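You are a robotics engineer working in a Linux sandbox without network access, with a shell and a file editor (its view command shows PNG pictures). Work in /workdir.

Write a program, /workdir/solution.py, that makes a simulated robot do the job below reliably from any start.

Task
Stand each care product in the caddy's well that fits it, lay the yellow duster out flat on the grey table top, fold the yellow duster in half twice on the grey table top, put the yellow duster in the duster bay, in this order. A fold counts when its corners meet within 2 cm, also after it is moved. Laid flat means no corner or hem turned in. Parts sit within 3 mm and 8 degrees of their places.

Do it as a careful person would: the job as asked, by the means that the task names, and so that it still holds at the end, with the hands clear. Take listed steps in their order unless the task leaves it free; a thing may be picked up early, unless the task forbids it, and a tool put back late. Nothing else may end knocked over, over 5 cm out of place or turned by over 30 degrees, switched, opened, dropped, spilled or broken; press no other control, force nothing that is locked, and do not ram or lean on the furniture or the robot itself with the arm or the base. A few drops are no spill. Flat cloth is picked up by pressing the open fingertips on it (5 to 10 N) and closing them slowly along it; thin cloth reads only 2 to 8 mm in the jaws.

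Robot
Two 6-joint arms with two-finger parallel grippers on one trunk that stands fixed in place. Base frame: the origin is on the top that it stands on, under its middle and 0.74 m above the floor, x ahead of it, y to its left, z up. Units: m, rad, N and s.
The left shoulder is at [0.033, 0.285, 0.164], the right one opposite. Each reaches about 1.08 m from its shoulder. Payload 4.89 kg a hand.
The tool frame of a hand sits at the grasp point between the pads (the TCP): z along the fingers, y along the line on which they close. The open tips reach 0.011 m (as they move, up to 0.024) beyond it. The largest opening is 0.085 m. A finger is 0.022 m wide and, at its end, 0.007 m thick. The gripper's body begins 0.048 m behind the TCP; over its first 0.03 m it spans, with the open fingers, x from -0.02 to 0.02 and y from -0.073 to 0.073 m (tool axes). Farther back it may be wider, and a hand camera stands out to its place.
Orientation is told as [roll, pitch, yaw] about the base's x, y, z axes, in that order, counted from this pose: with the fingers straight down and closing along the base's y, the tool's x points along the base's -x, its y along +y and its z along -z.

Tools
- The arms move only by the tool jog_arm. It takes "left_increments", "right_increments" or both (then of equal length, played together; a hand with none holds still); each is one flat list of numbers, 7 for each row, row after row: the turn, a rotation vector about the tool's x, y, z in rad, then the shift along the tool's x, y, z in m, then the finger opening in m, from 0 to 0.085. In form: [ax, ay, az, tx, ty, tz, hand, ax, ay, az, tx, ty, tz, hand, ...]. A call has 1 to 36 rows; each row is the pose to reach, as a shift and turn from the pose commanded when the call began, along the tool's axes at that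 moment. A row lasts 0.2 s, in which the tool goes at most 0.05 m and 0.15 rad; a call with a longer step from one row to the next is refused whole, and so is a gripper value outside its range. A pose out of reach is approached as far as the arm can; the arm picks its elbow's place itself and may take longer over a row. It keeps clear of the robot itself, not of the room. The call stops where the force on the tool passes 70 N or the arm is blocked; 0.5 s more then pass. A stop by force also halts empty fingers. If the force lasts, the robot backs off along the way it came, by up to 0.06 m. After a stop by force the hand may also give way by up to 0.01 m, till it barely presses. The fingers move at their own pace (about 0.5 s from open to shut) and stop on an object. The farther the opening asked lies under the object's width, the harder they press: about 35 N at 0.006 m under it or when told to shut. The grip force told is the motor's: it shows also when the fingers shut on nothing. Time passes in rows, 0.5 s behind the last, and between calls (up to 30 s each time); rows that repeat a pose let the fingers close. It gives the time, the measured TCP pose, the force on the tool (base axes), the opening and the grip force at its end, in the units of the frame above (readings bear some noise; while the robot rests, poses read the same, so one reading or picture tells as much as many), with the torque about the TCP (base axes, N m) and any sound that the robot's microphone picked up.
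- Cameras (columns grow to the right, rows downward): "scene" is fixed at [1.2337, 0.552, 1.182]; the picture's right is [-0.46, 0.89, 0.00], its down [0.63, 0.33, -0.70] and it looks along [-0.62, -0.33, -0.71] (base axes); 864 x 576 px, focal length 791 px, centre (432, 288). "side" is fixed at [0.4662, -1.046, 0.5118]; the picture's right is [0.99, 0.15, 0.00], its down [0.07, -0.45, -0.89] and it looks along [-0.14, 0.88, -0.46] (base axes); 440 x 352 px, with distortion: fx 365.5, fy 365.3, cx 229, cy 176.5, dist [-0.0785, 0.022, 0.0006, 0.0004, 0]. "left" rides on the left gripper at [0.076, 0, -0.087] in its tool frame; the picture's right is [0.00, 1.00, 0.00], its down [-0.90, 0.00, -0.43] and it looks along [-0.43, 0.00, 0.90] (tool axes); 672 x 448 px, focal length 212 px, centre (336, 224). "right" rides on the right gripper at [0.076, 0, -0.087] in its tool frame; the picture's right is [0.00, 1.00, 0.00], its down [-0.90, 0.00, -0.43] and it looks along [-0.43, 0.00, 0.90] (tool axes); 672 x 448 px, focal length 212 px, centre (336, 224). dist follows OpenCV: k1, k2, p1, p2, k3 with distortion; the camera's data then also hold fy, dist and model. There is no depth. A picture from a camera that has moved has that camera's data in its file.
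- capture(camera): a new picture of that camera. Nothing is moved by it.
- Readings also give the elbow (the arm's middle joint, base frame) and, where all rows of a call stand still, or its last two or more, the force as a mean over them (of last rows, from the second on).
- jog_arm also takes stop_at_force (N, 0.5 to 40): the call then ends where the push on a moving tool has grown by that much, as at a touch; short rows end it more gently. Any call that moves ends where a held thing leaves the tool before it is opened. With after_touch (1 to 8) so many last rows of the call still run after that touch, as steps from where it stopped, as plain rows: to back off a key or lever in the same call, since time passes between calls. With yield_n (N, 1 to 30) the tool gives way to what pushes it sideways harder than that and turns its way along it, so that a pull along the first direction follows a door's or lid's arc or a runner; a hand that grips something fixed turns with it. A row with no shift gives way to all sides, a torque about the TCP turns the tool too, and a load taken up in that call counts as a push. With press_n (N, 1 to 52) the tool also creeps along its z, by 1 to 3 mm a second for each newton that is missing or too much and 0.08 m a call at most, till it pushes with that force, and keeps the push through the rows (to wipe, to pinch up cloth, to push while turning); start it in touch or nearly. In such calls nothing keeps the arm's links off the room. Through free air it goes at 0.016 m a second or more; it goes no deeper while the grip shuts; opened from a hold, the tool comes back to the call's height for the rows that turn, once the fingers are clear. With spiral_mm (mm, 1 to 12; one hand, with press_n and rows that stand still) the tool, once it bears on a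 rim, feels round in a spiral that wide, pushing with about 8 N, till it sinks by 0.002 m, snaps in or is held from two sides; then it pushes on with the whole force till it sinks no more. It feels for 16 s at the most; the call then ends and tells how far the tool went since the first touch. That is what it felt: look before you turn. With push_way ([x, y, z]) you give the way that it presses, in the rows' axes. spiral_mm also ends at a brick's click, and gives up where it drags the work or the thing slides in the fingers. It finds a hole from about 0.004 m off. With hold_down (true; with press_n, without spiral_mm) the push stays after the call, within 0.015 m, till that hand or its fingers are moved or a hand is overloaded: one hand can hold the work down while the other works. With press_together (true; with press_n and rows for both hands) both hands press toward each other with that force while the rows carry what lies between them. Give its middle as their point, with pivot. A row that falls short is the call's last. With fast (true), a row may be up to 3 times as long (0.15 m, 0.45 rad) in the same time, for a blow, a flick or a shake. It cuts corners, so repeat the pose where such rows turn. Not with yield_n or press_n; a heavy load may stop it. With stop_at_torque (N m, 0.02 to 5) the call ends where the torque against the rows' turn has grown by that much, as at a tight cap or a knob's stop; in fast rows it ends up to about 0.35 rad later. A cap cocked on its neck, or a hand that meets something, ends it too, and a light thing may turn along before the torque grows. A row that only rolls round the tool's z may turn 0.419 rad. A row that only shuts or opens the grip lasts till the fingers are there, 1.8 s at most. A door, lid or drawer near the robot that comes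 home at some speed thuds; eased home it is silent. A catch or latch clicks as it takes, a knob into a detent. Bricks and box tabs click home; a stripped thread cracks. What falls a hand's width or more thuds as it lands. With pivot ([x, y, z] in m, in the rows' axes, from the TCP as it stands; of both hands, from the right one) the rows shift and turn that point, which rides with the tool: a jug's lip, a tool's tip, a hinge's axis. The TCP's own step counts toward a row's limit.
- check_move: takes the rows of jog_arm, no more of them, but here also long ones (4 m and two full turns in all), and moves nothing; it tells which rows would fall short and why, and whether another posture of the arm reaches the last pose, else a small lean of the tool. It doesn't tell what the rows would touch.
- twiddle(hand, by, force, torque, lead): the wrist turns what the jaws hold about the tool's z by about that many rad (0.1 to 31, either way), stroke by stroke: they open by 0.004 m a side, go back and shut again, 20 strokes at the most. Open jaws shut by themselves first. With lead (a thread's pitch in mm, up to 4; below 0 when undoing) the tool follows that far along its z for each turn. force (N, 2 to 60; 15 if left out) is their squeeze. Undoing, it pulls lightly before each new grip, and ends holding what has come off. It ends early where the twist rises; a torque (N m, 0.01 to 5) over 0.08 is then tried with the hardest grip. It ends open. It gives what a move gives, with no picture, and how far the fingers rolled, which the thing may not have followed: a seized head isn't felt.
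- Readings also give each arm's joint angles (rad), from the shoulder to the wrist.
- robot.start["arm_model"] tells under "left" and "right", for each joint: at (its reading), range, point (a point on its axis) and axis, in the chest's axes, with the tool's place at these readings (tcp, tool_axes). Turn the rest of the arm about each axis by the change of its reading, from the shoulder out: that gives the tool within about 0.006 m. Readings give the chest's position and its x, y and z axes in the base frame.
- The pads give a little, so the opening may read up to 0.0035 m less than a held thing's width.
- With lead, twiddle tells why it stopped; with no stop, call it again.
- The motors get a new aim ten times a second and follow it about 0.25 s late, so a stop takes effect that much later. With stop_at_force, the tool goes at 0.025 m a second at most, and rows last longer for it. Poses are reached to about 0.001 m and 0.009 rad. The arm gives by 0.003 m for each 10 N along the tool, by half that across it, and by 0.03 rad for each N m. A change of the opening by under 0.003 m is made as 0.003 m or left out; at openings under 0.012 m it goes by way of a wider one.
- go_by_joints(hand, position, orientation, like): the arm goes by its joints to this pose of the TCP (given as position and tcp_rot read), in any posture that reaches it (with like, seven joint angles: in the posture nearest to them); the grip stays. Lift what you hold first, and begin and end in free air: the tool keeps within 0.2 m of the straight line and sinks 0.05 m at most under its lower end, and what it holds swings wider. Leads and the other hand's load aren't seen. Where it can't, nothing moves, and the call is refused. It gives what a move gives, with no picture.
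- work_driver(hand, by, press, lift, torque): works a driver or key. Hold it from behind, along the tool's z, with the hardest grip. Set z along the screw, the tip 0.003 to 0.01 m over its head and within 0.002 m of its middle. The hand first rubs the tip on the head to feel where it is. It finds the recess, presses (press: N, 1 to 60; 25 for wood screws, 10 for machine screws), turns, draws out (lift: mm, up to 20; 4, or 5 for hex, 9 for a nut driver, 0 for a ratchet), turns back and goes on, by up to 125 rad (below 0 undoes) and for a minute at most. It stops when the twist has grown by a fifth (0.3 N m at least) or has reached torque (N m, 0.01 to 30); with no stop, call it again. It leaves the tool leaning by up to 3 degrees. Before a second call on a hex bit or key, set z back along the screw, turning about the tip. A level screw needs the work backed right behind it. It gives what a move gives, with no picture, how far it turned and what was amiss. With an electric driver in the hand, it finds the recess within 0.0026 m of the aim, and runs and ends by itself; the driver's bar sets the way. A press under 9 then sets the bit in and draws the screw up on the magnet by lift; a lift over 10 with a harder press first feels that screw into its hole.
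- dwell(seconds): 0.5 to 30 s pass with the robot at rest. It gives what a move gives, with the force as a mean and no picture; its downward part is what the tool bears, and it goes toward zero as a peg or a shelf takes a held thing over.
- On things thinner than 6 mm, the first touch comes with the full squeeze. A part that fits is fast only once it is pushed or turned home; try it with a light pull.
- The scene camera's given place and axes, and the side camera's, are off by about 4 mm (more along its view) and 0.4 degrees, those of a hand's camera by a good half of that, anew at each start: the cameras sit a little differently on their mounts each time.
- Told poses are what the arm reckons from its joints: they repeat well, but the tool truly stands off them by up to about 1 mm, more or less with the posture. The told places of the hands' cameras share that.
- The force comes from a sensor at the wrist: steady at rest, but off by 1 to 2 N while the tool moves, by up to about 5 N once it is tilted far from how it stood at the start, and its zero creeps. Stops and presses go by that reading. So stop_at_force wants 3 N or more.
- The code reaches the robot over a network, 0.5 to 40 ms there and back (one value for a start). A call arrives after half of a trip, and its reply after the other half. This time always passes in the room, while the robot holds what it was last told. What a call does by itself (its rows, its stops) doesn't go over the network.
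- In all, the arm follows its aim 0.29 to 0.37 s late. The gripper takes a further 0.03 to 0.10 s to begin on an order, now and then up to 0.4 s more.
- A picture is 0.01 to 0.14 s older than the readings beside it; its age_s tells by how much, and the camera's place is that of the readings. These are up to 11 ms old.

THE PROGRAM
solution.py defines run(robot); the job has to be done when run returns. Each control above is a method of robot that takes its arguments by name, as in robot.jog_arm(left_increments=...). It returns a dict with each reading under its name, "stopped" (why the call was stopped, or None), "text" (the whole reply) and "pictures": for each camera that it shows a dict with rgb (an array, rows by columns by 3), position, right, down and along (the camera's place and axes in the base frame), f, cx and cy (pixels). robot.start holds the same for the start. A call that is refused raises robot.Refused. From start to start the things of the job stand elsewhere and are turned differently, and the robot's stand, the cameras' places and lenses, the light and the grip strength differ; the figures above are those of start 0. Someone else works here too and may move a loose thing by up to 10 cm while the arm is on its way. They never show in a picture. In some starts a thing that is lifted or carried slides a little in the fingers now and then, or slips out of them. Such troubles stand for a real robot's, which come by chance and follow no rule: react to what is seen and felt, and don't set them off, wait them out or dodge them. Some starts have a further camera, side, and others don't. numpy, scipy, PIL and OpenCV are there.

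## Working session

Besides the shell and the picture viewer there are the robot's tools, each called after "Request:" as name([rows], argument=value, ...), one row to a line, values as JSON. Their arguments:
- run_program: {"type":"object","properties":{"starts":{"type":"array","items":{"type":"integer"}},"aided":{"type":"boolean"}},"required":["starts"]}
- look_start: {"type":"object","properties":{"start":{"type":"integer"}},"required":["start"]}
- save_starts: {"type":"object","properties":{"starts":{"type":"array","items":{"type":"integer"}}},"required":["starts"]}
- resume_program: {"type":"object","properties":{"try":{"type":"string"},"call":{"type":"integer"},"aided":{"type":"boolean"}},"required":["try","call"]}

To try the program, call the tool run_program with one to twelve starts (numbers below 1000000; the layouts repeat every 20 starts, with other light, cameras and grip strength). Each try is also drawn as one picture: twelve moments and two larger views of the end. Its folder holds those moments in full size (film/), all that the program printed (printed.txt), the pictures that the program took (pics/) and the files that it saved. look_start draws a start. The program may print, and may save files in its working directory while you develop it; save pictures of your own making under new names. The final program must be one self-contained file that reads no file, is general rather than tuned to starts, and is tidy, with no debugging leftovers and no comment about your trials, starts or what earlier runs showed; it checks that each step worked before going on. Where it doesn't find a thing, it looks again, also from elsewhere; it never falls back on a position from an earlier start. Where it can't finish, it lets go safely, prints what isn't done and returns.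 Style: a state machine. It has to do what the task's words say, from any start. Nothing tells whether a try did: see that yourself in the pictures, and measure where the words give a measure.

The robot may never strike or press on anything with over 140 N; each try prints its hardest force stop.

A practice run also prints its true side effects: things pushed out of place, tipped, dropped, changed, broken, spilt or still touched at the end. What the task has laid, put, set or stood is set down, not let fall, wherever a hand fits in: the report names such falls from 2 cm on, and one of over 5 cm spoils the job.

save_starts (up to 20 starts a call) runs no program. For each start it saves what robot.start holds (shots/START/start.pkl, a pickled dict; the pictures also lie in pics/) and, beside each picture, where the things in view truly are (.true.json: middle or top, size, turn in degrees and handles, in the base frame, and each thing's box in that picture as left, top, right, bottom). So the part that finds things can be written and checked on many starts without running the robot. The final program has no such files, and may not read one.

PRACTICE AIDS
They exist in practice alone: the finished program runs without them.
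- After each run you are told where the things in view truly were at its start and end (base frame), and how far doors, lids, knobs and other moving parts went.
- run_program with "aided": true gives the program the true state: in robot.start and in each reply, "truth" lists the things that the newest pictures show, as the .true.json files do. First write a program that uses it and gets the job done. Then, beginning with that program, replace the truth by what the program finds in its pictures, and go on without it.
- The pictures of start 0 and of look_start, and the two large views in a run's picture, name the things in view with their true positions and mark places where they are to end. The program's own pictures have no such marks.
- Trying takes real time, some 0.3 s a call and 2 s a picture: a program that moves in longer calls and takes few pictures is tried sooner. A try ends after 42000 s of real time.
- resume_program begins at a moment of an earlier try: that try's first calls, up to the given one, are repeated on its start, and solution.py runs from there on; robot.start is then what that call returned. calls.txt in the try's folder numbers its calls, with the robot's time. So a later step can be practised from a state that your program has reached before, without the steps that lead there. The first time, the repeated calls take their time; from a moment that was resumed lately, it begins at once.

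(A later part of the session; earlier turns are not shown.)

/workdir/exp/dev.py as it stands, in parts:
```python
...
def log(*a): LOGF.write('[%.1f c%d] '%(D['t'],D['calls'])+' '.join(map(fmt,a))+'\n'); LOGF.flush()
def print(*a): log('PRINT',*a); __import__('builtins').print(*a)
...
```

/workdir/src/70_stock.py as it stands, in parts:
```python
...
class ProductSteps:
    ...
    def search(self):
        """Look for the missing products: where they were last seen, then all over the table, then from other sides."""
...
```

Request:
run_program(starts=[2,3,4,6,7,8,9,10,11,13,14,16], aided=true)

```text
start 2: the program ran to its end; ended at 1395 s after 657 calls; force stops 0; side effects: none; picture: runs/016_start2/film.png
truly, at the start (base frame, m): oak oil bottle middle [0.52, -0.145, 0.053], turned 140.0 degrees; touch-up paint pot middle [0.353, -0.387, 0.03], turned -45.0 degrees; wax brush middle [0.181, -0.35, 0.053], turned 73.0 degrees; scratch pen middle [0.292, -0.212, 0.038], turned 110.0 degrees; beeswax tin middle [0.474, -0.289, 0.022], turned -105.0 degrees; glue bottle middle [0.452, -0.472, 0.044], turned -3.0 degrees; wax filler stick middle [0.33, -0.12, 0.03], turned -78.0 degrees; yellow duster middle [0.399, -0.011, 0.019], its own corners [[0.429, -0.122, 0.001], [0.403, 0.028, 0.001], [0.437, 0.101, 0.001], [0.483, -0.059, 0.002]], 28% lying open; grey table top top [0.25, 0.0, 0.0], turned 90.0 degrees; duster bay top [0.442, 0.33, 0.006], turned 90.0 degrees; oak caddy middle [0.385, 0.33, 0.017], turned 90.0 degrees
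truly, at the end (base frame, m): oak oil bottle middle [0.251, 0.249, 0.059], turned 140.0 degrees; touch-up paint pot middle [0.254, 0.407, 0.036], turned -45.0 degrees; wax brush middle [0.243, 0.306, 0.059], turned 73.0 degrees; scratch pen middle [0.241, 0.35, 0.044], turned 38.0 degrees; beeswax tin middle [0.302, 0.331, 0.028], turned -120.0 degrees; glue bottle middle [0.312, 0.256, 0.05], turned 177.0 degrees; wax filler stick middle [0.313, 0.404, 0.036], turned -89.0 degrees; yellow duster middle [0.364, -0.006, 0.003], its own corners [[0.234, -0.163, 0.006], [0.492, -0.162, 0.019], [0.526, 0.15, 0.004], [0.215, 0.157, 0.003]], 90% lying open; grey table top top [0.25, 0.0, 0.0], turned 90.0 degrees; duster bay top [0.442, 0.33, 0.006], turned 90.0 degrees; oak caddy middle [0.385, 0.33, 0.017], turned 90.0 degrees
spread: the duster was not pinched
spread: the duster was not pinched
hang: the duster has slipped
hang: the left hand fell short
spread: the duster cannot be reached
spread: the duster cannot be reached
spread: the duster cannot be reached
spread: the duster was not pinched
spread: stopped in row 4 (right hand): the held thing left the tool; the commanded pose is now the measured one
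The fold is not true, so the duster is opened again.
Not done: the duster is not folded and in its bay

start 3: the program ran to its end; ended at 642 s after 324 calls; force stops 0; side effects: none; picture: runs/016_start3/film.png
truly, at the start (base frame, m): oak oil bottle middle [0.379, -0.195, 0.053], turned -4.0 degrees; touch-up paint pot middle [0.477, -0.459, 0.03], turned 64.0 degrees; wax brush middle [0.227, -0.355, 0.053], turned 107.0 degrees; scratch pen middle [0.273, -0.273, 0.038], turned 93.0 degrees; beeswax tin middle [0.149, -0.294, 0.022], turned 131.0 degrees; glue bottle middle [0.485, -0.157, 0.044], turned 122.0 degrees; wax filler stick middle [0.553, -0.228, 0.03], turned 60.0 degrees; yellow duster middle [0.306, 0.008, 0.018], its own corners [[0.319, -0.091, 0.001], [0.281, 0.02, 0.001], [0.327, 0.134, 0.001], [0.37, -0.049, 0.001]], 30% lying open; grey table top top [0.25, 0.0, 0.0], turned 90.0 degrees; duster bay top [0.442, 0.33, 0.006], turned 90.0 degrees; oak caddy middle [0.385, 0.33, 0.017], turned 90.0 degrees
truly, at the end (base frame, m): oak oil bottle middle [0.251, 0.25, 0.059], turned -5.0 degrees; touch-up paint pot middle [0.255, 0.408, 0.036], turned 59.0 degrees; wax brush middle [0.244, 0.304, 0.059], turned 49.0 degrees; scratch pen middle [0.243, 0.35, 0.044], turned -57.0 degrees; beeswax tin middle [0.303, 0.331, 0.028], turned 73.0 degrees; glue bottle middle [0.311, 0.256, 0.05], turned 123.0 degrees; wax filler stick middle [0.313, 0.404, 0.036], turned 90.0 degrees; yellow duster middle [0.446, 0.327, 0.01], its own corners [[0.37, 0.248, 0.007], [0.377, 0.248, 0.016], [0.379, 0.242, 0.015], [0.377, 0.241, 0.013]], 26% lying open; grey table top top [0.25, 0.0, 0.0], turned 90.0 degrees; duster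 bay top [0.442, 0.33, 0.006], turned 90.0 degrees; oak caddy middle [0.385, 0.33, 0.017], turned 90.0 degrees
The fold is not true, so the duster is opened again.
Done.

start 4: the program ran to its end; ended at 813 s after 404 calls; force stops 0; side effects: none; picture: runs/016_start4/film.png
truly, at the start (base frame, m): oak oil bottle middle [0.12, -0.176, 0.053], turned -69.0 degrees; touch-up paint pot middle [0.313, -0.306, 0.03], turned 118.0 degrees; wax brush middle [0.2, -0.114, 0.053], turned 82.0 degrees; scratch pen middle [0.252, -0.201, 0.038], turned 115.0 degrees; beeswax tin middle [0.453, -0.138, 0.022], turned -169.0 degrees; glue bottle middle [0.37, -0.071, 0.044], turned 171.0 degrees; wax filler stick middle [0.487, -0.249, 0.03], turned 126.0 degrees; yellow duster middle [0.343, 0.08, 0.019], its own corners [[0.348, -0.016, 0.001], [0.301, 0.112, 0.004], [0.386, 0.199, 0.001], [0.392, 0.011, 0.001]], 28% lying open; grey table top top [0.25, 0.1, 0.0], turned 90.0 degrees; duster bay top [0.442, 0.43, 0.006], turned 90.0 degrees; oak caddy middle [0.385, 0.43, 0.017], turned 90.0 degrees
truly, at the end (base frame, m): oak oil bottle middle [0.251, 0.35, 0.059], turned -68.0 degrees; touch-up paint pot middle [0.254, 0.507, 0.036], turned 88.0 degrees; wax brush middle [0.243, 0.404, 0.059], turned 172.0 degrees; scratch pen middle [0.243, 0.449, 0.044], turned 85.0 degrees; beeswax tin middle [0.301, 0.43, 0.028], turned -168.0 degrees; glue bottle middle [0.311, 0.356, 0.05], turned 169.0 degrees; wax filler stick middle [0.312, 0.504, 0.036], turned 90.0 degrees; yellow duster middle [0.435, 0.426, 0.011], its own corners [[0.356, 0.353, 0.007], [0.362, 0.355, 0.02], [0.362, 0.337, 0.01], [0.358, 0.352, 0.01]], 26% lying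 open; grey table top top [0.25, 0.1, 0.0], turned 90.0 degrees; duster bay top [0.442, 0.43, 0.006], turned 90.0 degrees; oak caddy middle [0.385, 0.43, 0.017], turned 90.0 degrees
Done.

start 6: the program ran to its end; ended at 1282 s after 616 calls; force stops 0; side effects: none; picture: runs/016_start6/film.png
truly, at the start (base frame, m): oak oil bottle middle [0.444, -0.329, 0.053], turned -136.0 degrees; touch-up paint pot middle [0.146, -0.545, 0.03], turned 138.0 degrees; wax brush middle [0.313, -0.429, 0.053], turned 87.0 degrees; scratch pen middle [0.32, -0.254, 0.038], turned 112.0 degrees; beeswax tin middle [0.476, -0.518, 0.022], turned -129.0 degrees; glue bottle middle [0.46, -0.42, 0.044], turned -55.0 degrees; wax filler stick middle [0.262, -0.314, 0.03], turned -49.0 degrees; yellow duster middle [0.33, -0.073, 0.017], its own corners [[0.364, -0.161, 0.001], [0.283, -0.088, 0.001], [0.336, 0.046, 0.001], [0.435, -0.114, 0.001]], 33% lying open; grey table top top [0.25, -0.1, 0.0], turned 90.0 degrees; duster bay top [0.442, 0.23, 0.006], turned 90.0 degrees; oak caddy middle [0.385, 0.23, 0.017], turned 90.0 degrees
truly, at the end (base frame, m): oak oil bottle middle [0.25, 0.15, 0.059], turned -136.0 degrees; touch-up paint pot middle [0.253, 0.307, 0.036], turned 139.0 degrees; wax brush middle [0.242, 0.206, 0.059], turned 119.0 degrees; scratch pen middle [0.242, 0.249, 0.044], turned -173.0 degrees; beeswax tin middle [0.302, 0.23, 0.028], turned -114.0 degrees; glue bottle middle [0.31, 0.156, 0.05], turned -56.0 degrees; wax filler stick middle [0.312, 0.305, 0.036], turned 90.0 degrees; yellow duster middle [0.437, 0.226, 0.01], its own corners [[0.361, 0.149, 0.019], [0.365, 0.15, 0.017], [0.358, 0.153, 0.009], [0.368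, 0.152, 0.02]], 26% lying open; grey table top top [0.25, -0.1, 0.0], turned 90.0 degrees; duster bay top [0.442, 0.23, 0.006], turned 90.0 degrees
open_out: the left hand fell short
spread: the right hand fell short
open_out: the right hand fell short
spread: the right hand fell short
hang: stopped in row 15 (right hand): the held thing left the tool; the commanded pose is now the measured one
open_out: the right hand fell short
spread: the right hand fell short
spread: the right hand fell short
Done.

start 7: the program ran to its end; ended at 1438 s after 697 calls; force stops 0; side effects: none; picture: runs/016_start7/film.png
truly, at the start (base frame, m): oak oil bottle middle [0.534, -0.342, 0.053], turned -108.0 degrees; touch-up paint pot middle [0.529, -0.129, 0.03], turned 91.0 degrees; wax brush middle [0.289, -0.342, 0.053], turned 95.0 degrees; scratch pen middle [0.342, -0.212, 0.038], turned 80.0 degrees; beeswax tin middle [0.393, -0.397, 0.022], turned -108.0 degrees; glue bottle middle [0.159, -0.162, 0.044], turned -103.0 degrees; wax filler stick middle [0.478, -0.252, 0.03], turned 88.0 degrees; yellow duster middle [0.376, -0.032, 0.017], its own corners [[0.438, -0.113, 0.001], [0.354, -0.036, 0.001], [0.34, 0.099, 0.001], [0.479, -0.043, 0.001]], 30% lying open; grey table top top [0.25, 0.0, 0.0], turned 90.0 degrees; duster bay top [0.442, 0.33, 0.006], turned 90.0 degrees; oak caddy middle [0.385, 0.33, 0.017], turned 90.0 degrees
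truly, at the end (base frame, m): oak oil bottle middle [0.25, 0.25, 0.059], turned -98.0 degrees; touch-up paint pot middle [0.255, 0.408, 0.036], turned 96.0 degrees; wax brush middle [0.243, 0.306, 0.059], turned 5.0 degrees; scratch pen middle [0.243, 0.349, 0.044], turned 154.0 degrees; beeswax tin middle [0.303, 0.331, 0.028], turned -118.0 degrees; glue bottle middle [0.311, 0.257, 0.05], turned 77.0 degrees; wax filler stick middle [0.313, 0.405, 0.036], turned 90.0 degrees; yellow duster middle [0.371, 0.021, 0.003], its own corners [[0.224, 0.195, 0.003], [0.204, -0.126, 0.01], [0.512, -0.148, 0.004], [0.541, 0.151, 0.001]], 93% lying open; grey table top top [0.25, 0.0, 0.0], turned 90.0 degrees; duster bay top [0.442, 0.33, 0.006], turned 90.0 degrees; oak caddy middle [0.385, 0.33, 0.017], turned 90.0 degrees
The fold is not true, so the duster is opened again.
The fold is not true, so the duster is opened again.
Not done: the duster is not folded and in its bay

start 8: the program ran to its end; ended at 1405 s after 668 calls; force stops 0; side effects: none; picture: runs/016_start8/film.png
truly, at the start (base frame, m): oak oil bottle middle [0.321, -0.401, 0.053], turned 15.0 degrees; touch-up paint pot middle [0.511, -0.334, 0.03], turned 162.0 degrees; wax brush middle [0.264, -0.372, 0.053], turned 51.0 degrees; scratch pen middle [0.239, -0.312, 0.038], turned 74.0 degrees; beeswax tin middle [0.543, -0.213, 0.022], turned -133.0 degrees; glue bottle middle [0.409, -0.283, 0.044], turned 17.0 degrees; wax filler stick middle [0.476, -0.119, 0.03], turned -71.0 degrees; yellow duster middle [0.407, 0.006, 0.016], its own corners [[0.422, -0.107, 0.001], [0.354, 0.022, 0.001], [0.417, 0.135, 0.001], [0.462, -0.026, 0.001]], 32% lying open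; duster bay top [0.442, 0.33, 0.006], turned 90.0 degrees; oak caddy middle [0.385, 0.33, 0.017], turned 90.0 degrees
truly, at the end (base frame, m): oak oil bottle middle [0.25, 0.249, 0.059], turned 14.0 degrees; touch-up paint pot middle [0.254, 0.407, 0.036], turned 172.0 degrees; wax brush middle [0.243, 0.305, 0.059], turned -24.0 degrees; scratch pen middle [0.243, 0.349, 0.044], turned -61.0 degrees; beeswax tin middle [0.302, 0.33, 0.028], turned -148.0 degrees; glue bottle middle [0.311, 0.255, 0.05], turned 12.0 degrees; wax filler stick middle [0.314, 0.404, 0.036], turned -90.0 degrees; yellow duster middle [0.375, -0.253, 0.011], its own corners [[0.432, -0.415, 0.001], [0.289, -0.239, 0.001], [0.394, -0.055, 0.003], [0.444, -0.201, 0.001]], 41% lying open; grey table top top [0.25, 0.0, 0.0], turned 90.0 degrees; duster bay top [0.442, 0.33, 0.006], turned 90.0 degrees; oak caddy middle [0.385, 0.33, 0.017], turned 90.0 degrees
carry: stopped in row 2 (right hand): the held thing left the tool; the commanded pose is now the measured one
insert: stopped in row 2 (right hand): the held thing left the tool; the commanded pose is now the measured one
The fold is not true, so the duster is opened again.
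spread: the duster cannot be reached
spread: the duster cannot be reached
spread: the duster cannot be reached
spread: stopped in row 3 (right hand): the held thing left the tool; the commanded pose is now the measured one
open_out: the duster was not pinched
The fold is not true, so the duster is opened again.
spread: the duster has slipped
spread: stopped in row 4 (left hand): the held thing left the tool; the commanded pose is now the measured one
Not done: the duster is not folded and in its bay

start 9: the program ran to its end; ended at 874 s after 453 calls; force stops 0; side effects: none; picture: runs/016_start9/film.png
truly, at the start (base frame, m): oak oil bottle middle [0.325, -0.1, 0.053], turned -41.0 degrees; touch-up paint pot middle [0.185, -0.28, 0.03], turned -134.0 degrees; wax brush middle [0.305, -0.271, 0.053], turned 70.0 degrees; scratch pen middle [0.29, -0.193, 0.038], turned 112.0 degrees; beeswax tin middle [0.488, -0.211, 0.022], turned 31.0 degrees; glue bottle middle [0.516, -0.354, 0.044], turned 125.0 degrees; wax filler stick middle [0.552, -0.082, 0.03], turned -147.0 degrees; yellow duster middle [0.333, 0.126, 0.017], its own corners [[0.388, 0.047, 0.001], [0.321, 0.132, 0.001], [0.316, 0.247, 0.001], [0.425, 0.115, 0.001]], 28% lying open; grey table top top [0.25, 0.1, 0.0], turned 90.0 degrees; duster bay top [0.442, 0.43, 0.006], turned 90.0 degrees; oak caddy middle [0.385, 0.43, 0.017], turned 90.0 degrees
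truly, at the end (base frame, m): oak oil bottle middle [0.251, 0.351, 0.059], turned -160.0 degrees; touch-up paint pot middle [0.253, 0.507, 0.036], turned 135.0 degrees; wax brush middle [0.243, 0.405, 0.059], turned -135.0 degrees; scratch pen middle [0.242, 0.45, 0.044], turned 82.0 degrees; beeswax tin middle [0.302, 0.43, 0.028], turned 31.0 degrees; glue bottle middle [0.311, 0.356, 0.05], turned 125.0 degrees; wax filler stick middle [0.312, 0.504, 0.036], turned 180.0 degrees; yellow duster middle [0.448, 0.43, 0.01], its own corners [[0.386, 0.342, 0.014], [0.397, 0.355, 0.025], [0.375, 0.352, 0.009], [0.383, 0.341, 0.014]], 27% lying open; grey table top top [0.25, 0.1, 0.0], turned 90.0 degrees; duster bay top [0.442, 0.43, 0.006], turned 90.0 degrees; oak caddy middle [0.385, 0.43, 0.017], turned 90.0 degrees
stow: the duster cannot be reached
stow: the duster cannot be reached
stow: the duster cannot be reached
stow: the duster cannot be reached
stow: the duster cannot be reached
stow: the duster cannot be reached
stow: the duster cannot be reached
stow: the duster cannot be reached
stow: the duster cannot be reached
stow: the duster cannot be reached
stow: the duster cannot be reached
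stow: the duster cannot be reached
stow: the duster cannot be reached
stow: the duster cannot be reached
stow: the duster cannot be reached
stow: the duster cannot be reached
stow: the duster cannot be reached
stow: the duster cannot be reached
stow: the duster cannot be reached
stow: the duster cannot be reached
stow: the duster cannot be reached
Not done: the duster is not in its bay

start 10: the program ran to its end; ended at 597 s after 325 calls; force stops 0; side effects: none; picture: runs/016_start10/film.png
truly, at the start (base frame, m): oak oil bottle middle [0.313, -0.079, 0.053], turned -147.0 degrees; touch-up paint pot middle [0.263, -0.335, 0.03], turned 166.0 degrees; wax brush middle [0.225, -0.222, 0.053], turned 124.0 degrees; scratch pen middle [0.24, -0.126, 0.038], turned 97.0 degrees; beeswax tin middle [0.418, -0.107, 0.022], turned 99.0 degrees; glue bottle middle [0.538, -0.092, 0.044], turned 142.0 degrees; wax filler stick middle [0.496, -0.314, 0.03], turned -71.0 degrees; yellow duster middle [0.436, 0.143, 0.02], its own corners [[0.462, 0.054, 0.001], [0.422, 0.156, 0.004], [0.444, 0.268, 0.001], [0.536, 0.12, 0.001]], 30% lying open; grey table top top [0.25, 0.1, 0.0], turned 90.0 degrees; duster bay top [0.442, 0.43, 0.006], turned 90.0 degrees; oak caddy middle [0.385, 0.43, 0.017], turned 90.0 degrees
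truly, at the end (base frame, m): oak oil bottle middle [0.251, 0.349, 0.059], turned -72.0 degrees; touch-up paint pot middle [0.254, 0.508, 0.036], turned 86.0 degrees; wax brush middle [0.243, 0.404, 0.059], turned -101.0 degrees; scratch pen middle [0.242, 0.45, 0.044], turned 82.0 degrees; beeswax tin middle [0.302, 0.43, 0.028], turned 101.0 degrees; glue bottle middle [0.31, 0.357, 0.05], turned -123.0 degrees; wax filler stick middle [0.312, 0.504, 0.036], turned -90.0 degrees; yellow duster middle [0.439, 0.424, 0.01], its own corners [[0.359, 0.353, 0.007], [0.368, 0.342, 0.008], [0.364, 0.341, 0.01], [0.365, 0.345, 0.014]], 27% lying open; grey table top top [0.25, 0.1, 0.0], turned 90.0 degrees; duster bay top [0.442, 0.43, 0.006], turned 90.0 degrees; oak caddy middle [0.385, 0.43, 0.017], turned 90.0 degrees
carry: stopped in row 2 (left hand): the held thing left the tool; the commanded pose is now the measured one
carry: stopped in row 2 (right hand): the held thing left the tool; the commanded pose is now the measured one
carry: stopped in row 2 (left hand): the held thing left the tool; the commanded pose is now the measured one
carry: stopped in row 17 (right hand): the held thing left the tool; the commanded pose is now the measured one
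carry: stopped in row 3 (right hand): the held thing left the tool; the commanded pose is now the measured one
Done.

start 11: the program ran to its end; ended at 1495 s after 715 calls; force stops 0; side effects: none; picture: runs/016_start11/film.png
truly, at the start (base frame, m): oak oil bottle middle [0.408, -0.476, 0.053], turned -52.0 degrees; touch-up paint pot middle [0.288, -0.262, 0.03], turned 153.0 degrees; wax brush middle [0.268, -0.381, 0.053], turned 59.0 degrees; scratch pen middle [0.197, -0.365, 0.038], turned 81.0 degrees; beeswax tin middle [0.411, -0.15, 0.022], turned -136.0 degrees; glue bottle middle [0.449, -0.316, 0.044], turned -154.0 degrees; wax filler stick middle [0.404, -0.218, 0.03], turned 101.0 degrees; yellow duster middle [0.258, -0.029, 0.017], its own corners [[0.294, -0.12, 0.001], [0.226, -0.027, 0.001], [0.251, 0.09, 0.001], [0.367, -0.067, 0.001]], 32% lying open; grey table top top [0.2, -0.05, 0.0], turned 90.0 degrees; duster bay top [0.392, 0.28, 0.006], turned 90.0 degrees; oak caddy middle [0.335, 0.28, 0.017], turned 90.0 degrees
truly, at the end (base frame, m): oak oil bottle middle [0.201, 0.2, 0.059], turned 38.0 degrees; touch-up paint pot middle [0.204, 0.357, 0.036], turned 122.0 degrees; wax brush middle [0.193, 0.255, 0.059], turned -16.0 degrees; scratch pen middle [0.192, 0.301, 0.044], turned -12.0 degrees; beeswax tin middle [0.253, 0.281, 0.028], turned -91.0 degrees; glue bottle middle [0.261, 0.206, 0.05], turned -154.0 degrees; wax filler stick middle [0.263, 0.354, 0.036], turned -91.0 degrees; yellow duster middle [0.311, -0.051, 0.002], its own corners [[0.234, 0.11, 0.004], [0.236, 0.112, 0.001], [0.237, -0.214, 0.002], [0.234, -0.205, 0.002]], 50% lying open; grey table top top [0.2, -0.05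, 0.0], turned 90.0 degrees; duster bay top [0.393, 0.28, 0.006], turned 90.0 degrees
open_out: the left hand fell short
spread: stopped in row 4 (right hand): the held thing left the tool; the commanded pose is now the measured one
spread: the right hand fell short
spread: stopped in row 4 (right hand): the held thing left the tool; the commanded pose is now the measured one
spread: the right hand fell short
spread: stopped in row 4 (right hand): the held thing left the tool; the commanded pose is now the measured one
spread: the right hand fell short
spread: stopped in row 4 (right hand): the held thing left the tool; the commanded pose is now the measured one
spread: the right hand fell short
spread: stopped in row 4 (left hand): the held thing left the tool; the commanded pose is now the measured one
spread: the right hand fell short
spread: stopped in row 4 (left hand): the held thing left the tool; the commanded pose is now the measured one
spread: stopped in row 4 (right hand): the held thing left the tool; the commanded pose is now the measured one
spread: the right hand fell short
spread: stopped in row 4 (right hand): the held thing left the tool; the commanded pose is now the measured one
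Not done: the duster is not folded and in its bay

start 13: the program ran to its end; ended at 1448 s after 695 calls; force stops 0; side effects: none; picture: runs/016_start13/film.png
truly, at the start (base frame, m): oak oil bottle middle [0.45, -0.144, 0.053], turned 63.0 degrees; touch-up paint pot middle [0.298, -0.186, 0.03], turned -7.0 degrees; wax brush middle [0.219, -0.37, 0.053], turned 121.0 degrees; scratch pen middle [0.227, -0.236, 0.038], turned 80.0 degrees; beeswax tin middle [0.449, -0.329, 0.022], turned 71.0 degrees; glue bottle middle [0.534, -0.359, 0.044], turned -49.0 degrees; wax filler stick middle [0.555, -0.306, 0.03], turned -142.0 degrees; yellow duster middle [0.356, 0.015, 0.018], its own corners [[0.384, -0.077, 0.001], [0.356, 0.025, 0.001], [0.381, 0.135, 0.001], [0.471, 0.012, 0.001]], 30% lying open; grey table top top [0.25, 0.0, 0.0], turned 90.0 degrees; duster bay top [0.442, 0.33, 0.006], turned 90.0 degrees; oak caddy middle [0.385, 0.33, 0.017], turned 90.0 degrees
truly, at the end (base frame, m): oak oil bottle middle [0.251, 0.25, 0.059], turned -34.0 degrees; touch-up paint pot middle [0.254, 0.407, 0.036], turned -8.0 degrees; wax brush middle [0.243, 0.304, 0.059], turned 61.0 degrees; scratch pen middle [0.243, 0.35, 0.044], turned -86.0 degrees; beeswax tin middle [0.302, 0.33, 0.028], turned 56.0 degrees; glue bottle middle [0.312, 0.257, 0.05], turned 127.0 degrees; wax filler stick middle [0.313, 0.404, 0.036], turned 180.0 degrees; yellow duster middle [0.366, 0.012, 0.003], its own corners [[0.52, -0.155, 0.001], [0.529, 0.157, 0.006], [0.22, 0.187, 0.001], [0.201, -0.138, 0.001]], 93% lying open; grey table top top [0.25, 0.0, 0.0], turned 90.0 degrees; duster bay top [0.442, 0.33, 0.006], turned 90.0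 degrees; oak caddy middle [0.385, 0.33, 0.017], turned 90.0 degrees
carry: stopped in row 2 (left hand): the held thing left the tool; the commanded pose is now the measured one
carry: stopped in row 3 (right hand): the held thing left the tool; the commanded pose is now the measured one
The fold is not true, so the duster is opened again.
spread: the duster cannot be reached
spread: the duster cannot be reached
spread: the duster cannot be reached
spread: stopped in row 4 (left hand): the held thing left the tool; the commanded pose is now the measured one
open_out: stopped in row 3 (right hand): the held thing left the tool; the commanded pose is now the measured one
spread: stopped in row 4 (left hand): the held thing left the tool; the commanded pose is now the measured one
Not done: the duster is not folded and in its bay

start 14: the program ran to its end; ended at 1374 s after 652 calls; force stops 0; side effects: none; picture: runs/016_start14/film.png
truly, at the start (base frame, m): oak oil bottle middle [0.55, -0.244, 0.053], turned -20.0 degrees; touch-up paint pot middle [0.436, -0.305, 0.03], turned -174.0 degrees; wax brush middle [0.187, -0.215, 0.053], turned 101.0 degrees; scratch pen middle [0.191, -0.164, 0.038], turned 62.0 degrees; beeswax tin middle [0.256, -0.054, 0.022], turned -102.0 degrees; glue bottle middle [0.379, -0.175, 0.044], turned 144.0 degrees; wax filler stick middle [0.127, -0.174, 0.03], turned 41.0 degrees; yellow duster middle [0.322, 0.076, 0.021], its own corners [[0.367, 0.017, 0.001], [0.308, 0.087, 0.002], [0.308, 0.188, 0.002], [0.371, 0.034, 0.022]], 27% lying open; duster bay top [0.442, 0.43, 0.006], turned 90.0 degrees; oak caddy middle [0.385, 0.43, 0.017], turned 90.0 degrees
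truly, at the end (base frame, m): oak oil bottle middle [0.251, 0.35, 0.059], turned -140.0 degrees; touch-up paint pot middle [0.254, 0.507, 0.036], turned -170.0 degrees; wax brush middle [0.244, 0.405, 0.059], turned -124.0 degrees; scratch pen middle [0.242, 0.451, 0.044], turned -29.0 degrees; beeswax tin middle [0.302, 0.431, 0.028], turned -101.0 degrees; glue bottle middle [0.311, 0.357, 0.05], turned 144.0 degrees; wax filler stick middle [0.313, 0.503, 0.036], turned -180.0 degrees; yellow duster middle [0.368, 0.013, 0.003], its own corners [[0.25, 0.183, 0.001], [0.484, 0.167, 0.001], [0.51, -0.142, 0.001], [0.235, -0.143, 0.003]], 83% lying open; grey table top top [0.25, 0.1, 0.0], turned 90.0 degrees; duster bay top [0.442, 0.43, 0.006], turned 90.0 degrees; oak caddy middle [0.385, 0.43, 0.017], turned 90.0 degrees
The fold is not true, so the duster is opened again.
spread: the duster cannot be reached
spread: the duster cannot be reached
spread: the duster cannot be reached
spread: stopped in row 5 (right hand): the held thing left the tool; the commanded pose is now the measured one
inspect: the left hand fell short
spread: stopped in row 4 (right hand): the held thing left the tool; the commanded pose is now the measured one
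open_out: stopped in row 3 (right hand): the held thing left the tool; the commanded pose is now the measured one
spread: stopped in row 3 (left hand): the held thing left the tool; the commanded pose is now the measured one
Not done: the duster is not folded and in its bay

start 16: the program ran to its end; ended at 627 s after 334 calls; force stops 0; side effects: none; picture: runs/016_start16/film.png
truly, at the start (base frame, m): oak oil bottle middle [0.168, -0.282, 0.053], turned -76.0 degrees; touch-up paint pot middle [0.536, -0.166, 0.03], turned 78.0 degrees; wax brush middle [0.193, -0.218, 0.053], turned 53.0 degrees; scratch pen middle [0.253, -0.19, 0.038], turned 95.0 degrees; beeswax tin middle [0.468, -0.281, 0.022], turned -153.0 degrees; glue bottle middle [0.359, -0.309, 0.044], turned 138.0 degrees; wax filler stick middle [0.245, -0.041, 0.03], turned 121.0 degrees; yellow duster middle [0.318, 0.05, 0.017], its own corners [[0.357, -0.031, 0.001], [0.28, 0.048, 0.001], [0.311, 0.173, 0.001], [0.422, 0.023, 0.001]], 32% lying open; grey table top top [0.25, 0.1, 0.0], turned 90.0 degrees; duster bay top [0.442, 0.43, 0.006], turned 90.0 degrees; oak caddy middle [0.385, 0.43, 0.017], turned 90.0 degrees
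truly, at the end (base frame, m): oak oil bottle middle [0.251, 0.35, 0.059], turned -131.0 degrees; touch-up paint pot middle [0.254, 0.508, 0.036], turned 78.0 degrees; wax brush middle [0.243, 0.406, 0.059], turned -169.0 degrees; scratch pen middle [0.241, 0.451, 0.044], turned 80.0 degrees; beeswax tin middle [0.302, 0.43, 0.028], turned -153.0 degrees; glue bottle middle [0.311, 0.357, 0.05], turned 138.0 degrees; wax filler stick middle [0.312, 0.504, 0.036], turned 90.0 degrees; yellow duster middle [0.442, 0.433, 0.01], its own corners [[0.358, 0.363, 0.009], [0.369, 0.357, 0.011], [0.374, 0.348, 0.011], [0.377, 0.346, 0.012]], 27% lying open; grey table top top [0.25, 0.1, 0.0], turned 90.0 degrees; duster bay top [0.442, 0.43, 0.006], turned 90.0 degrees; oak caddy middle [0.385, 0.43, 0.017], turned 90.0 degrees
carry: stopped in row 11 (right hand): the held thing left the tool; the commanded pose is now the measured one
carry: stopped in row 13 (right hand): the held thing left the tool; the commanded pose is now the measured one
Done.
```

```bash
cd /workdir; cat > exp/story.py <<'EOF'
import sys,re,glob
for run in sorted((r for p in sys.argv[1:] for r in glob.glob('runs/'+(p.replace('_','_start') if '_' in p else p+'_start*'))),key=lambda r:int(r.split('start')[1])):
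    out=[];state=None;cap=0;t0=None
    for l in open(run+'/log.txt'):
        m=re.search(r'cap (\d+) \w+ inspect',l)
        if m: cap=int(m[1])
        if ' STATE ' in l:
            state=l.split()[-1]
            if state=='INSPECT' and t0 is None: t0=l.split()[0][1:]
            if state in('HANG','OPEN_OUT','SPREAD','FOLD','STOW'): out.append({'HANG':'H','OPEN_OUT':'O','SPREAD':'S','FOLD':'FOLD','STOW':'STOW'}[state])
        if state=='INSPECT' and re.search(r'\]   find ',l):
            m=re.search(r'TRUE (\S+)',l); out.append(' %s'%(m and int(round(100*float(m[1])))))
        if 'PRINT' in l and t0: out.append('!')
        if 'CRASH' in l: out.append('CRASH')
        if 'FOLDED?' in l: w=l.split('FOLDED?')[1].split(); out.append('[#%d f%s %s %smm]'%(cap,w[0],w[1][0],w[3]))
    print(run[5:],'t',t0,''.join(out))
EOF
python3 exp/story.py 016
```

```text
016_start2 t 230.6  28H 54O 53S 93S! 89S 90S 91S 94S 90S! 82S 89S 97H! 20H! 25S! 25S! 25S! 25H 37O 40S 49S 95S 90S! 88S! 75H 45O 50S 96S 97S 99S 100FOLD 53[#108 f1 T 18mm]FOLD 26[#113 f2 T 38mm]!H 45O 44S 45S 56H 34O 34S 45S 49H 38O 52S 89S 89S 93S!
016_start3 t 212.9  30H 32O 45S 79S 97FOLD 52[#60 f1 T 12mm]FOLD 32[#65 f2 F 173mm]!H 43O 51S 52S 69S 98S 99FOLD 51[#82 f1 T 10mm]FOLD 27[#87 f2 T 18mm]STOW 26[#91 f2 T 13mm]!
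016_start4 t 203.2  28H 32O 46S 96S 91S 94S 89S 98S 96S 98S 94S 98H 33O 36S 57S 79S 85S 98S 95S 100FOLD 50[#90 f1 T 11mm]FOLD 27[#95 f2 T 22mm]STOW 26[#99 f2 T 21mm]!
016_start6 t 215.7  33H 55O! 60S 92S! 92H 50O! 46S 50S 76S 90S 99S 97S 98S 95S 87S 80H 43O 54S 76S 90S 100S! 100H! 18H 41O 40S 67S 73S 73S 74H 45O! 47S 79S! 93S 89S! 94S 98FOLD 51[#126 f1 T 7mm]FOLD 26[#131 f2 T 14mm]STOW 26[#135 f2 T 15mm]!
016_start7 t 209.9  30H 38O 51S 74S 97S 94S 96S 100S 96S 100S 100FOLD 50[#71 f1 T 7mm]FOLD 33[#76 f2 F 129mm]!H 48O 37S 52S 52H 48O 32S 35S 62S 94S 93S 90S 96S 91S 93S 96H 38O 51S 62S 94S 98S 88S 96S 95S 99FOLD 50[#130 f1 T 12mm]FOLD 30[#135 f2 F 110mm]!H 30S 61S 86S 96S 92S 96S!
016_start8 t 218.2  32H 45O 46S 81S 97S 96S 99S 100FOLD 50[#68 f1 T 9mm]FOLD 27[#73 f2 F 38mm]!H 23S! 23S! 23S! 23H 24S 34S 50S 96S! 84H 37O! 35H 33O 39S 77S 95S 91S 92S 95S 92S 99FOLD 51[#115 f1 T 12mm]FOLD 34[#120 f2 F 187mm]!H 30O 53S 81S 96S 96S 98S! 53H 48O 50S 85S 87S 92S! 76H!
016_start9 t 205.8  28H 40O 61S 96S 96S 95S 97S 97S 96S 94S 97S 96H 42O 48S 97S 93S 98S 98S 98S 93S 99FOLD 51[#92 f1 T 16mm]FOLD 27[#97 f2 T 21mm]STOW 27[#101 f2 T 27mm]STOW! 27[#102 f2 T 27mm]STOW! 27[#103 f2 T 27mm]STOW! 27[#104 f2 T 27mm]STOW! 27[#105 f2 T 27mm]STOW! 27[#106 f2 T 27mm]STOW! 27[#107 f2 T 27mm]STOW! 27[#108 f2 T 27mm]STOW! 27[#109 f2 T 27mm]STOW! 27[#110 f2 T 27mm]STOW! 27[#111 f2 T 27mm]STOW! 27[#112 f2 T 27mm]STOW! 27[#113 f2 T 27mm]STOW! 27[#114 f2 T 27mm]STOW! 27[#115 f2 T 27mm]STOW! 27[#116 f2 T 27mm]STOW! 27[#117 f2 T 27mm]STOW! 27[#118 f2 T 27mm]STOW! 27[#119 f2 T 27mm]STOW! 27[#120 f2 T 27mm]STOW! 27[#121 f2 T 27mm]STOW!!
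016_start10 t 317.7  30H 64O 60S 90S 88S 97S 97S 100FOLD 52[#88 f1 T 6mm]FOLD 27[#93 f2 T 20mm]STOW 27[#97 f2 T 14mm]!
016_start11 t 270.5  32H 47O! 49S! 52H 50O 50S! 93S! 85S! 93S! 83H 67O 59S! 73S! 64S 89S 85S! 94S 97S! 83S 95S 98H 70O 61S! 87S! 76S 92S 97S! 84S! 89S 95S 92S 98H 32O 35S 79S 96S 89S 98S 99S 91S! 83H 42O 42S 93S 99FOLD!
016_start13 t 270.9  30H 30O 44S 90S 95S 96S 95S 98FOLD 51[#75 f1 T 19mm]FOLD 26[#80 f2 T 32mm]!H 29S! 29S! 29S! 29H 40O 41S 57S 89S 97S 91S 100S 99S 98S 98S 97H 42O 63S 97S 99S 94S 99S! 86H 50O! 48S 73S 84S! 77H 42O 42S 86S 91S 93S 94S 89S 93S!
016_start14 t 205.4  27H 36O 65S 84S 99FOLD 50[#60 f1 T 7mm]FOLD 27[#65 f2 T 27mm]STOW 28[#69 f2 T 40mm]!H 25S! 25S! 25S! 25H 24H 25H 35O 34S 94S! 86S 93S 93S 92S 94S 82S 93S 89H! 46O 41S 75S 98S 92S 93S 88S 95S 94S 95S! 85H 60O! 61S 86S! 86S 96S 89S 94S 93S!
016_start16 t 273.1  32H 54O 59S 95S 100S 86S 96S 89S 98S 92S 100FOLD 52[#83 f1 T 7mm]FOLD 28[#88 f2 F 27mm]STOW 27[#92 f2 F 26mm]!
```

```bash
cd /workdir; ls; ls exp; wc -l src/*; cat build.sh
```

```text
__pycache__
build.sh
caps.py
close.py
corners.py
exp
lint.py
looks.py
old
pics
runs
seq.py
shots
show.py
solution.py
src
start0
tools.py
v
vt.py
TRUST_TRUTH
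base0.py
c1.py
c2.py
cdev.py
dev.py
e1.py
e2.py
e3.py
ed.py
f1.py
f2.py
m1.py
m2.py
mk_states.py
mock.py
mounts.pkl
res.py
states_008.pkl
story.py
stow2.py
t_cadgeo.py
t_cal.py
t_cloth.py
t_col.py
t_f2.py
t_find.py
t_fitpairs.py
t_flat.py
t_held.py
t_held2.py
t_held3.py
t_heldlog.py
t_hue.py
t_lying.py
t_pairs.py
t_plan.py
t_policy.py
t_prof.py
t_review.py
t_slides.py
t_two.py
t_ways.py
v8.py
    68 src/00_head.py
   149 src/10_arms.py
   238 src/20_things.py
   191 src/30_motion.py
   102 src/40_pictures.py
   128 src/42_fit.py
   120 src/43_products.py
   142 src/44_outline.py
   121 src/50_plan.py
   194 src/55_pinch.py
   147 src/60_scene.py
   294 src/70_stock.py
   293 src/80_duster.py
    76 src/90_job.py
  2263 total
#!/bin/bash
cat src/[0-9]*.py "$@" > solution.py; python3 -m py_compile solution.py
```

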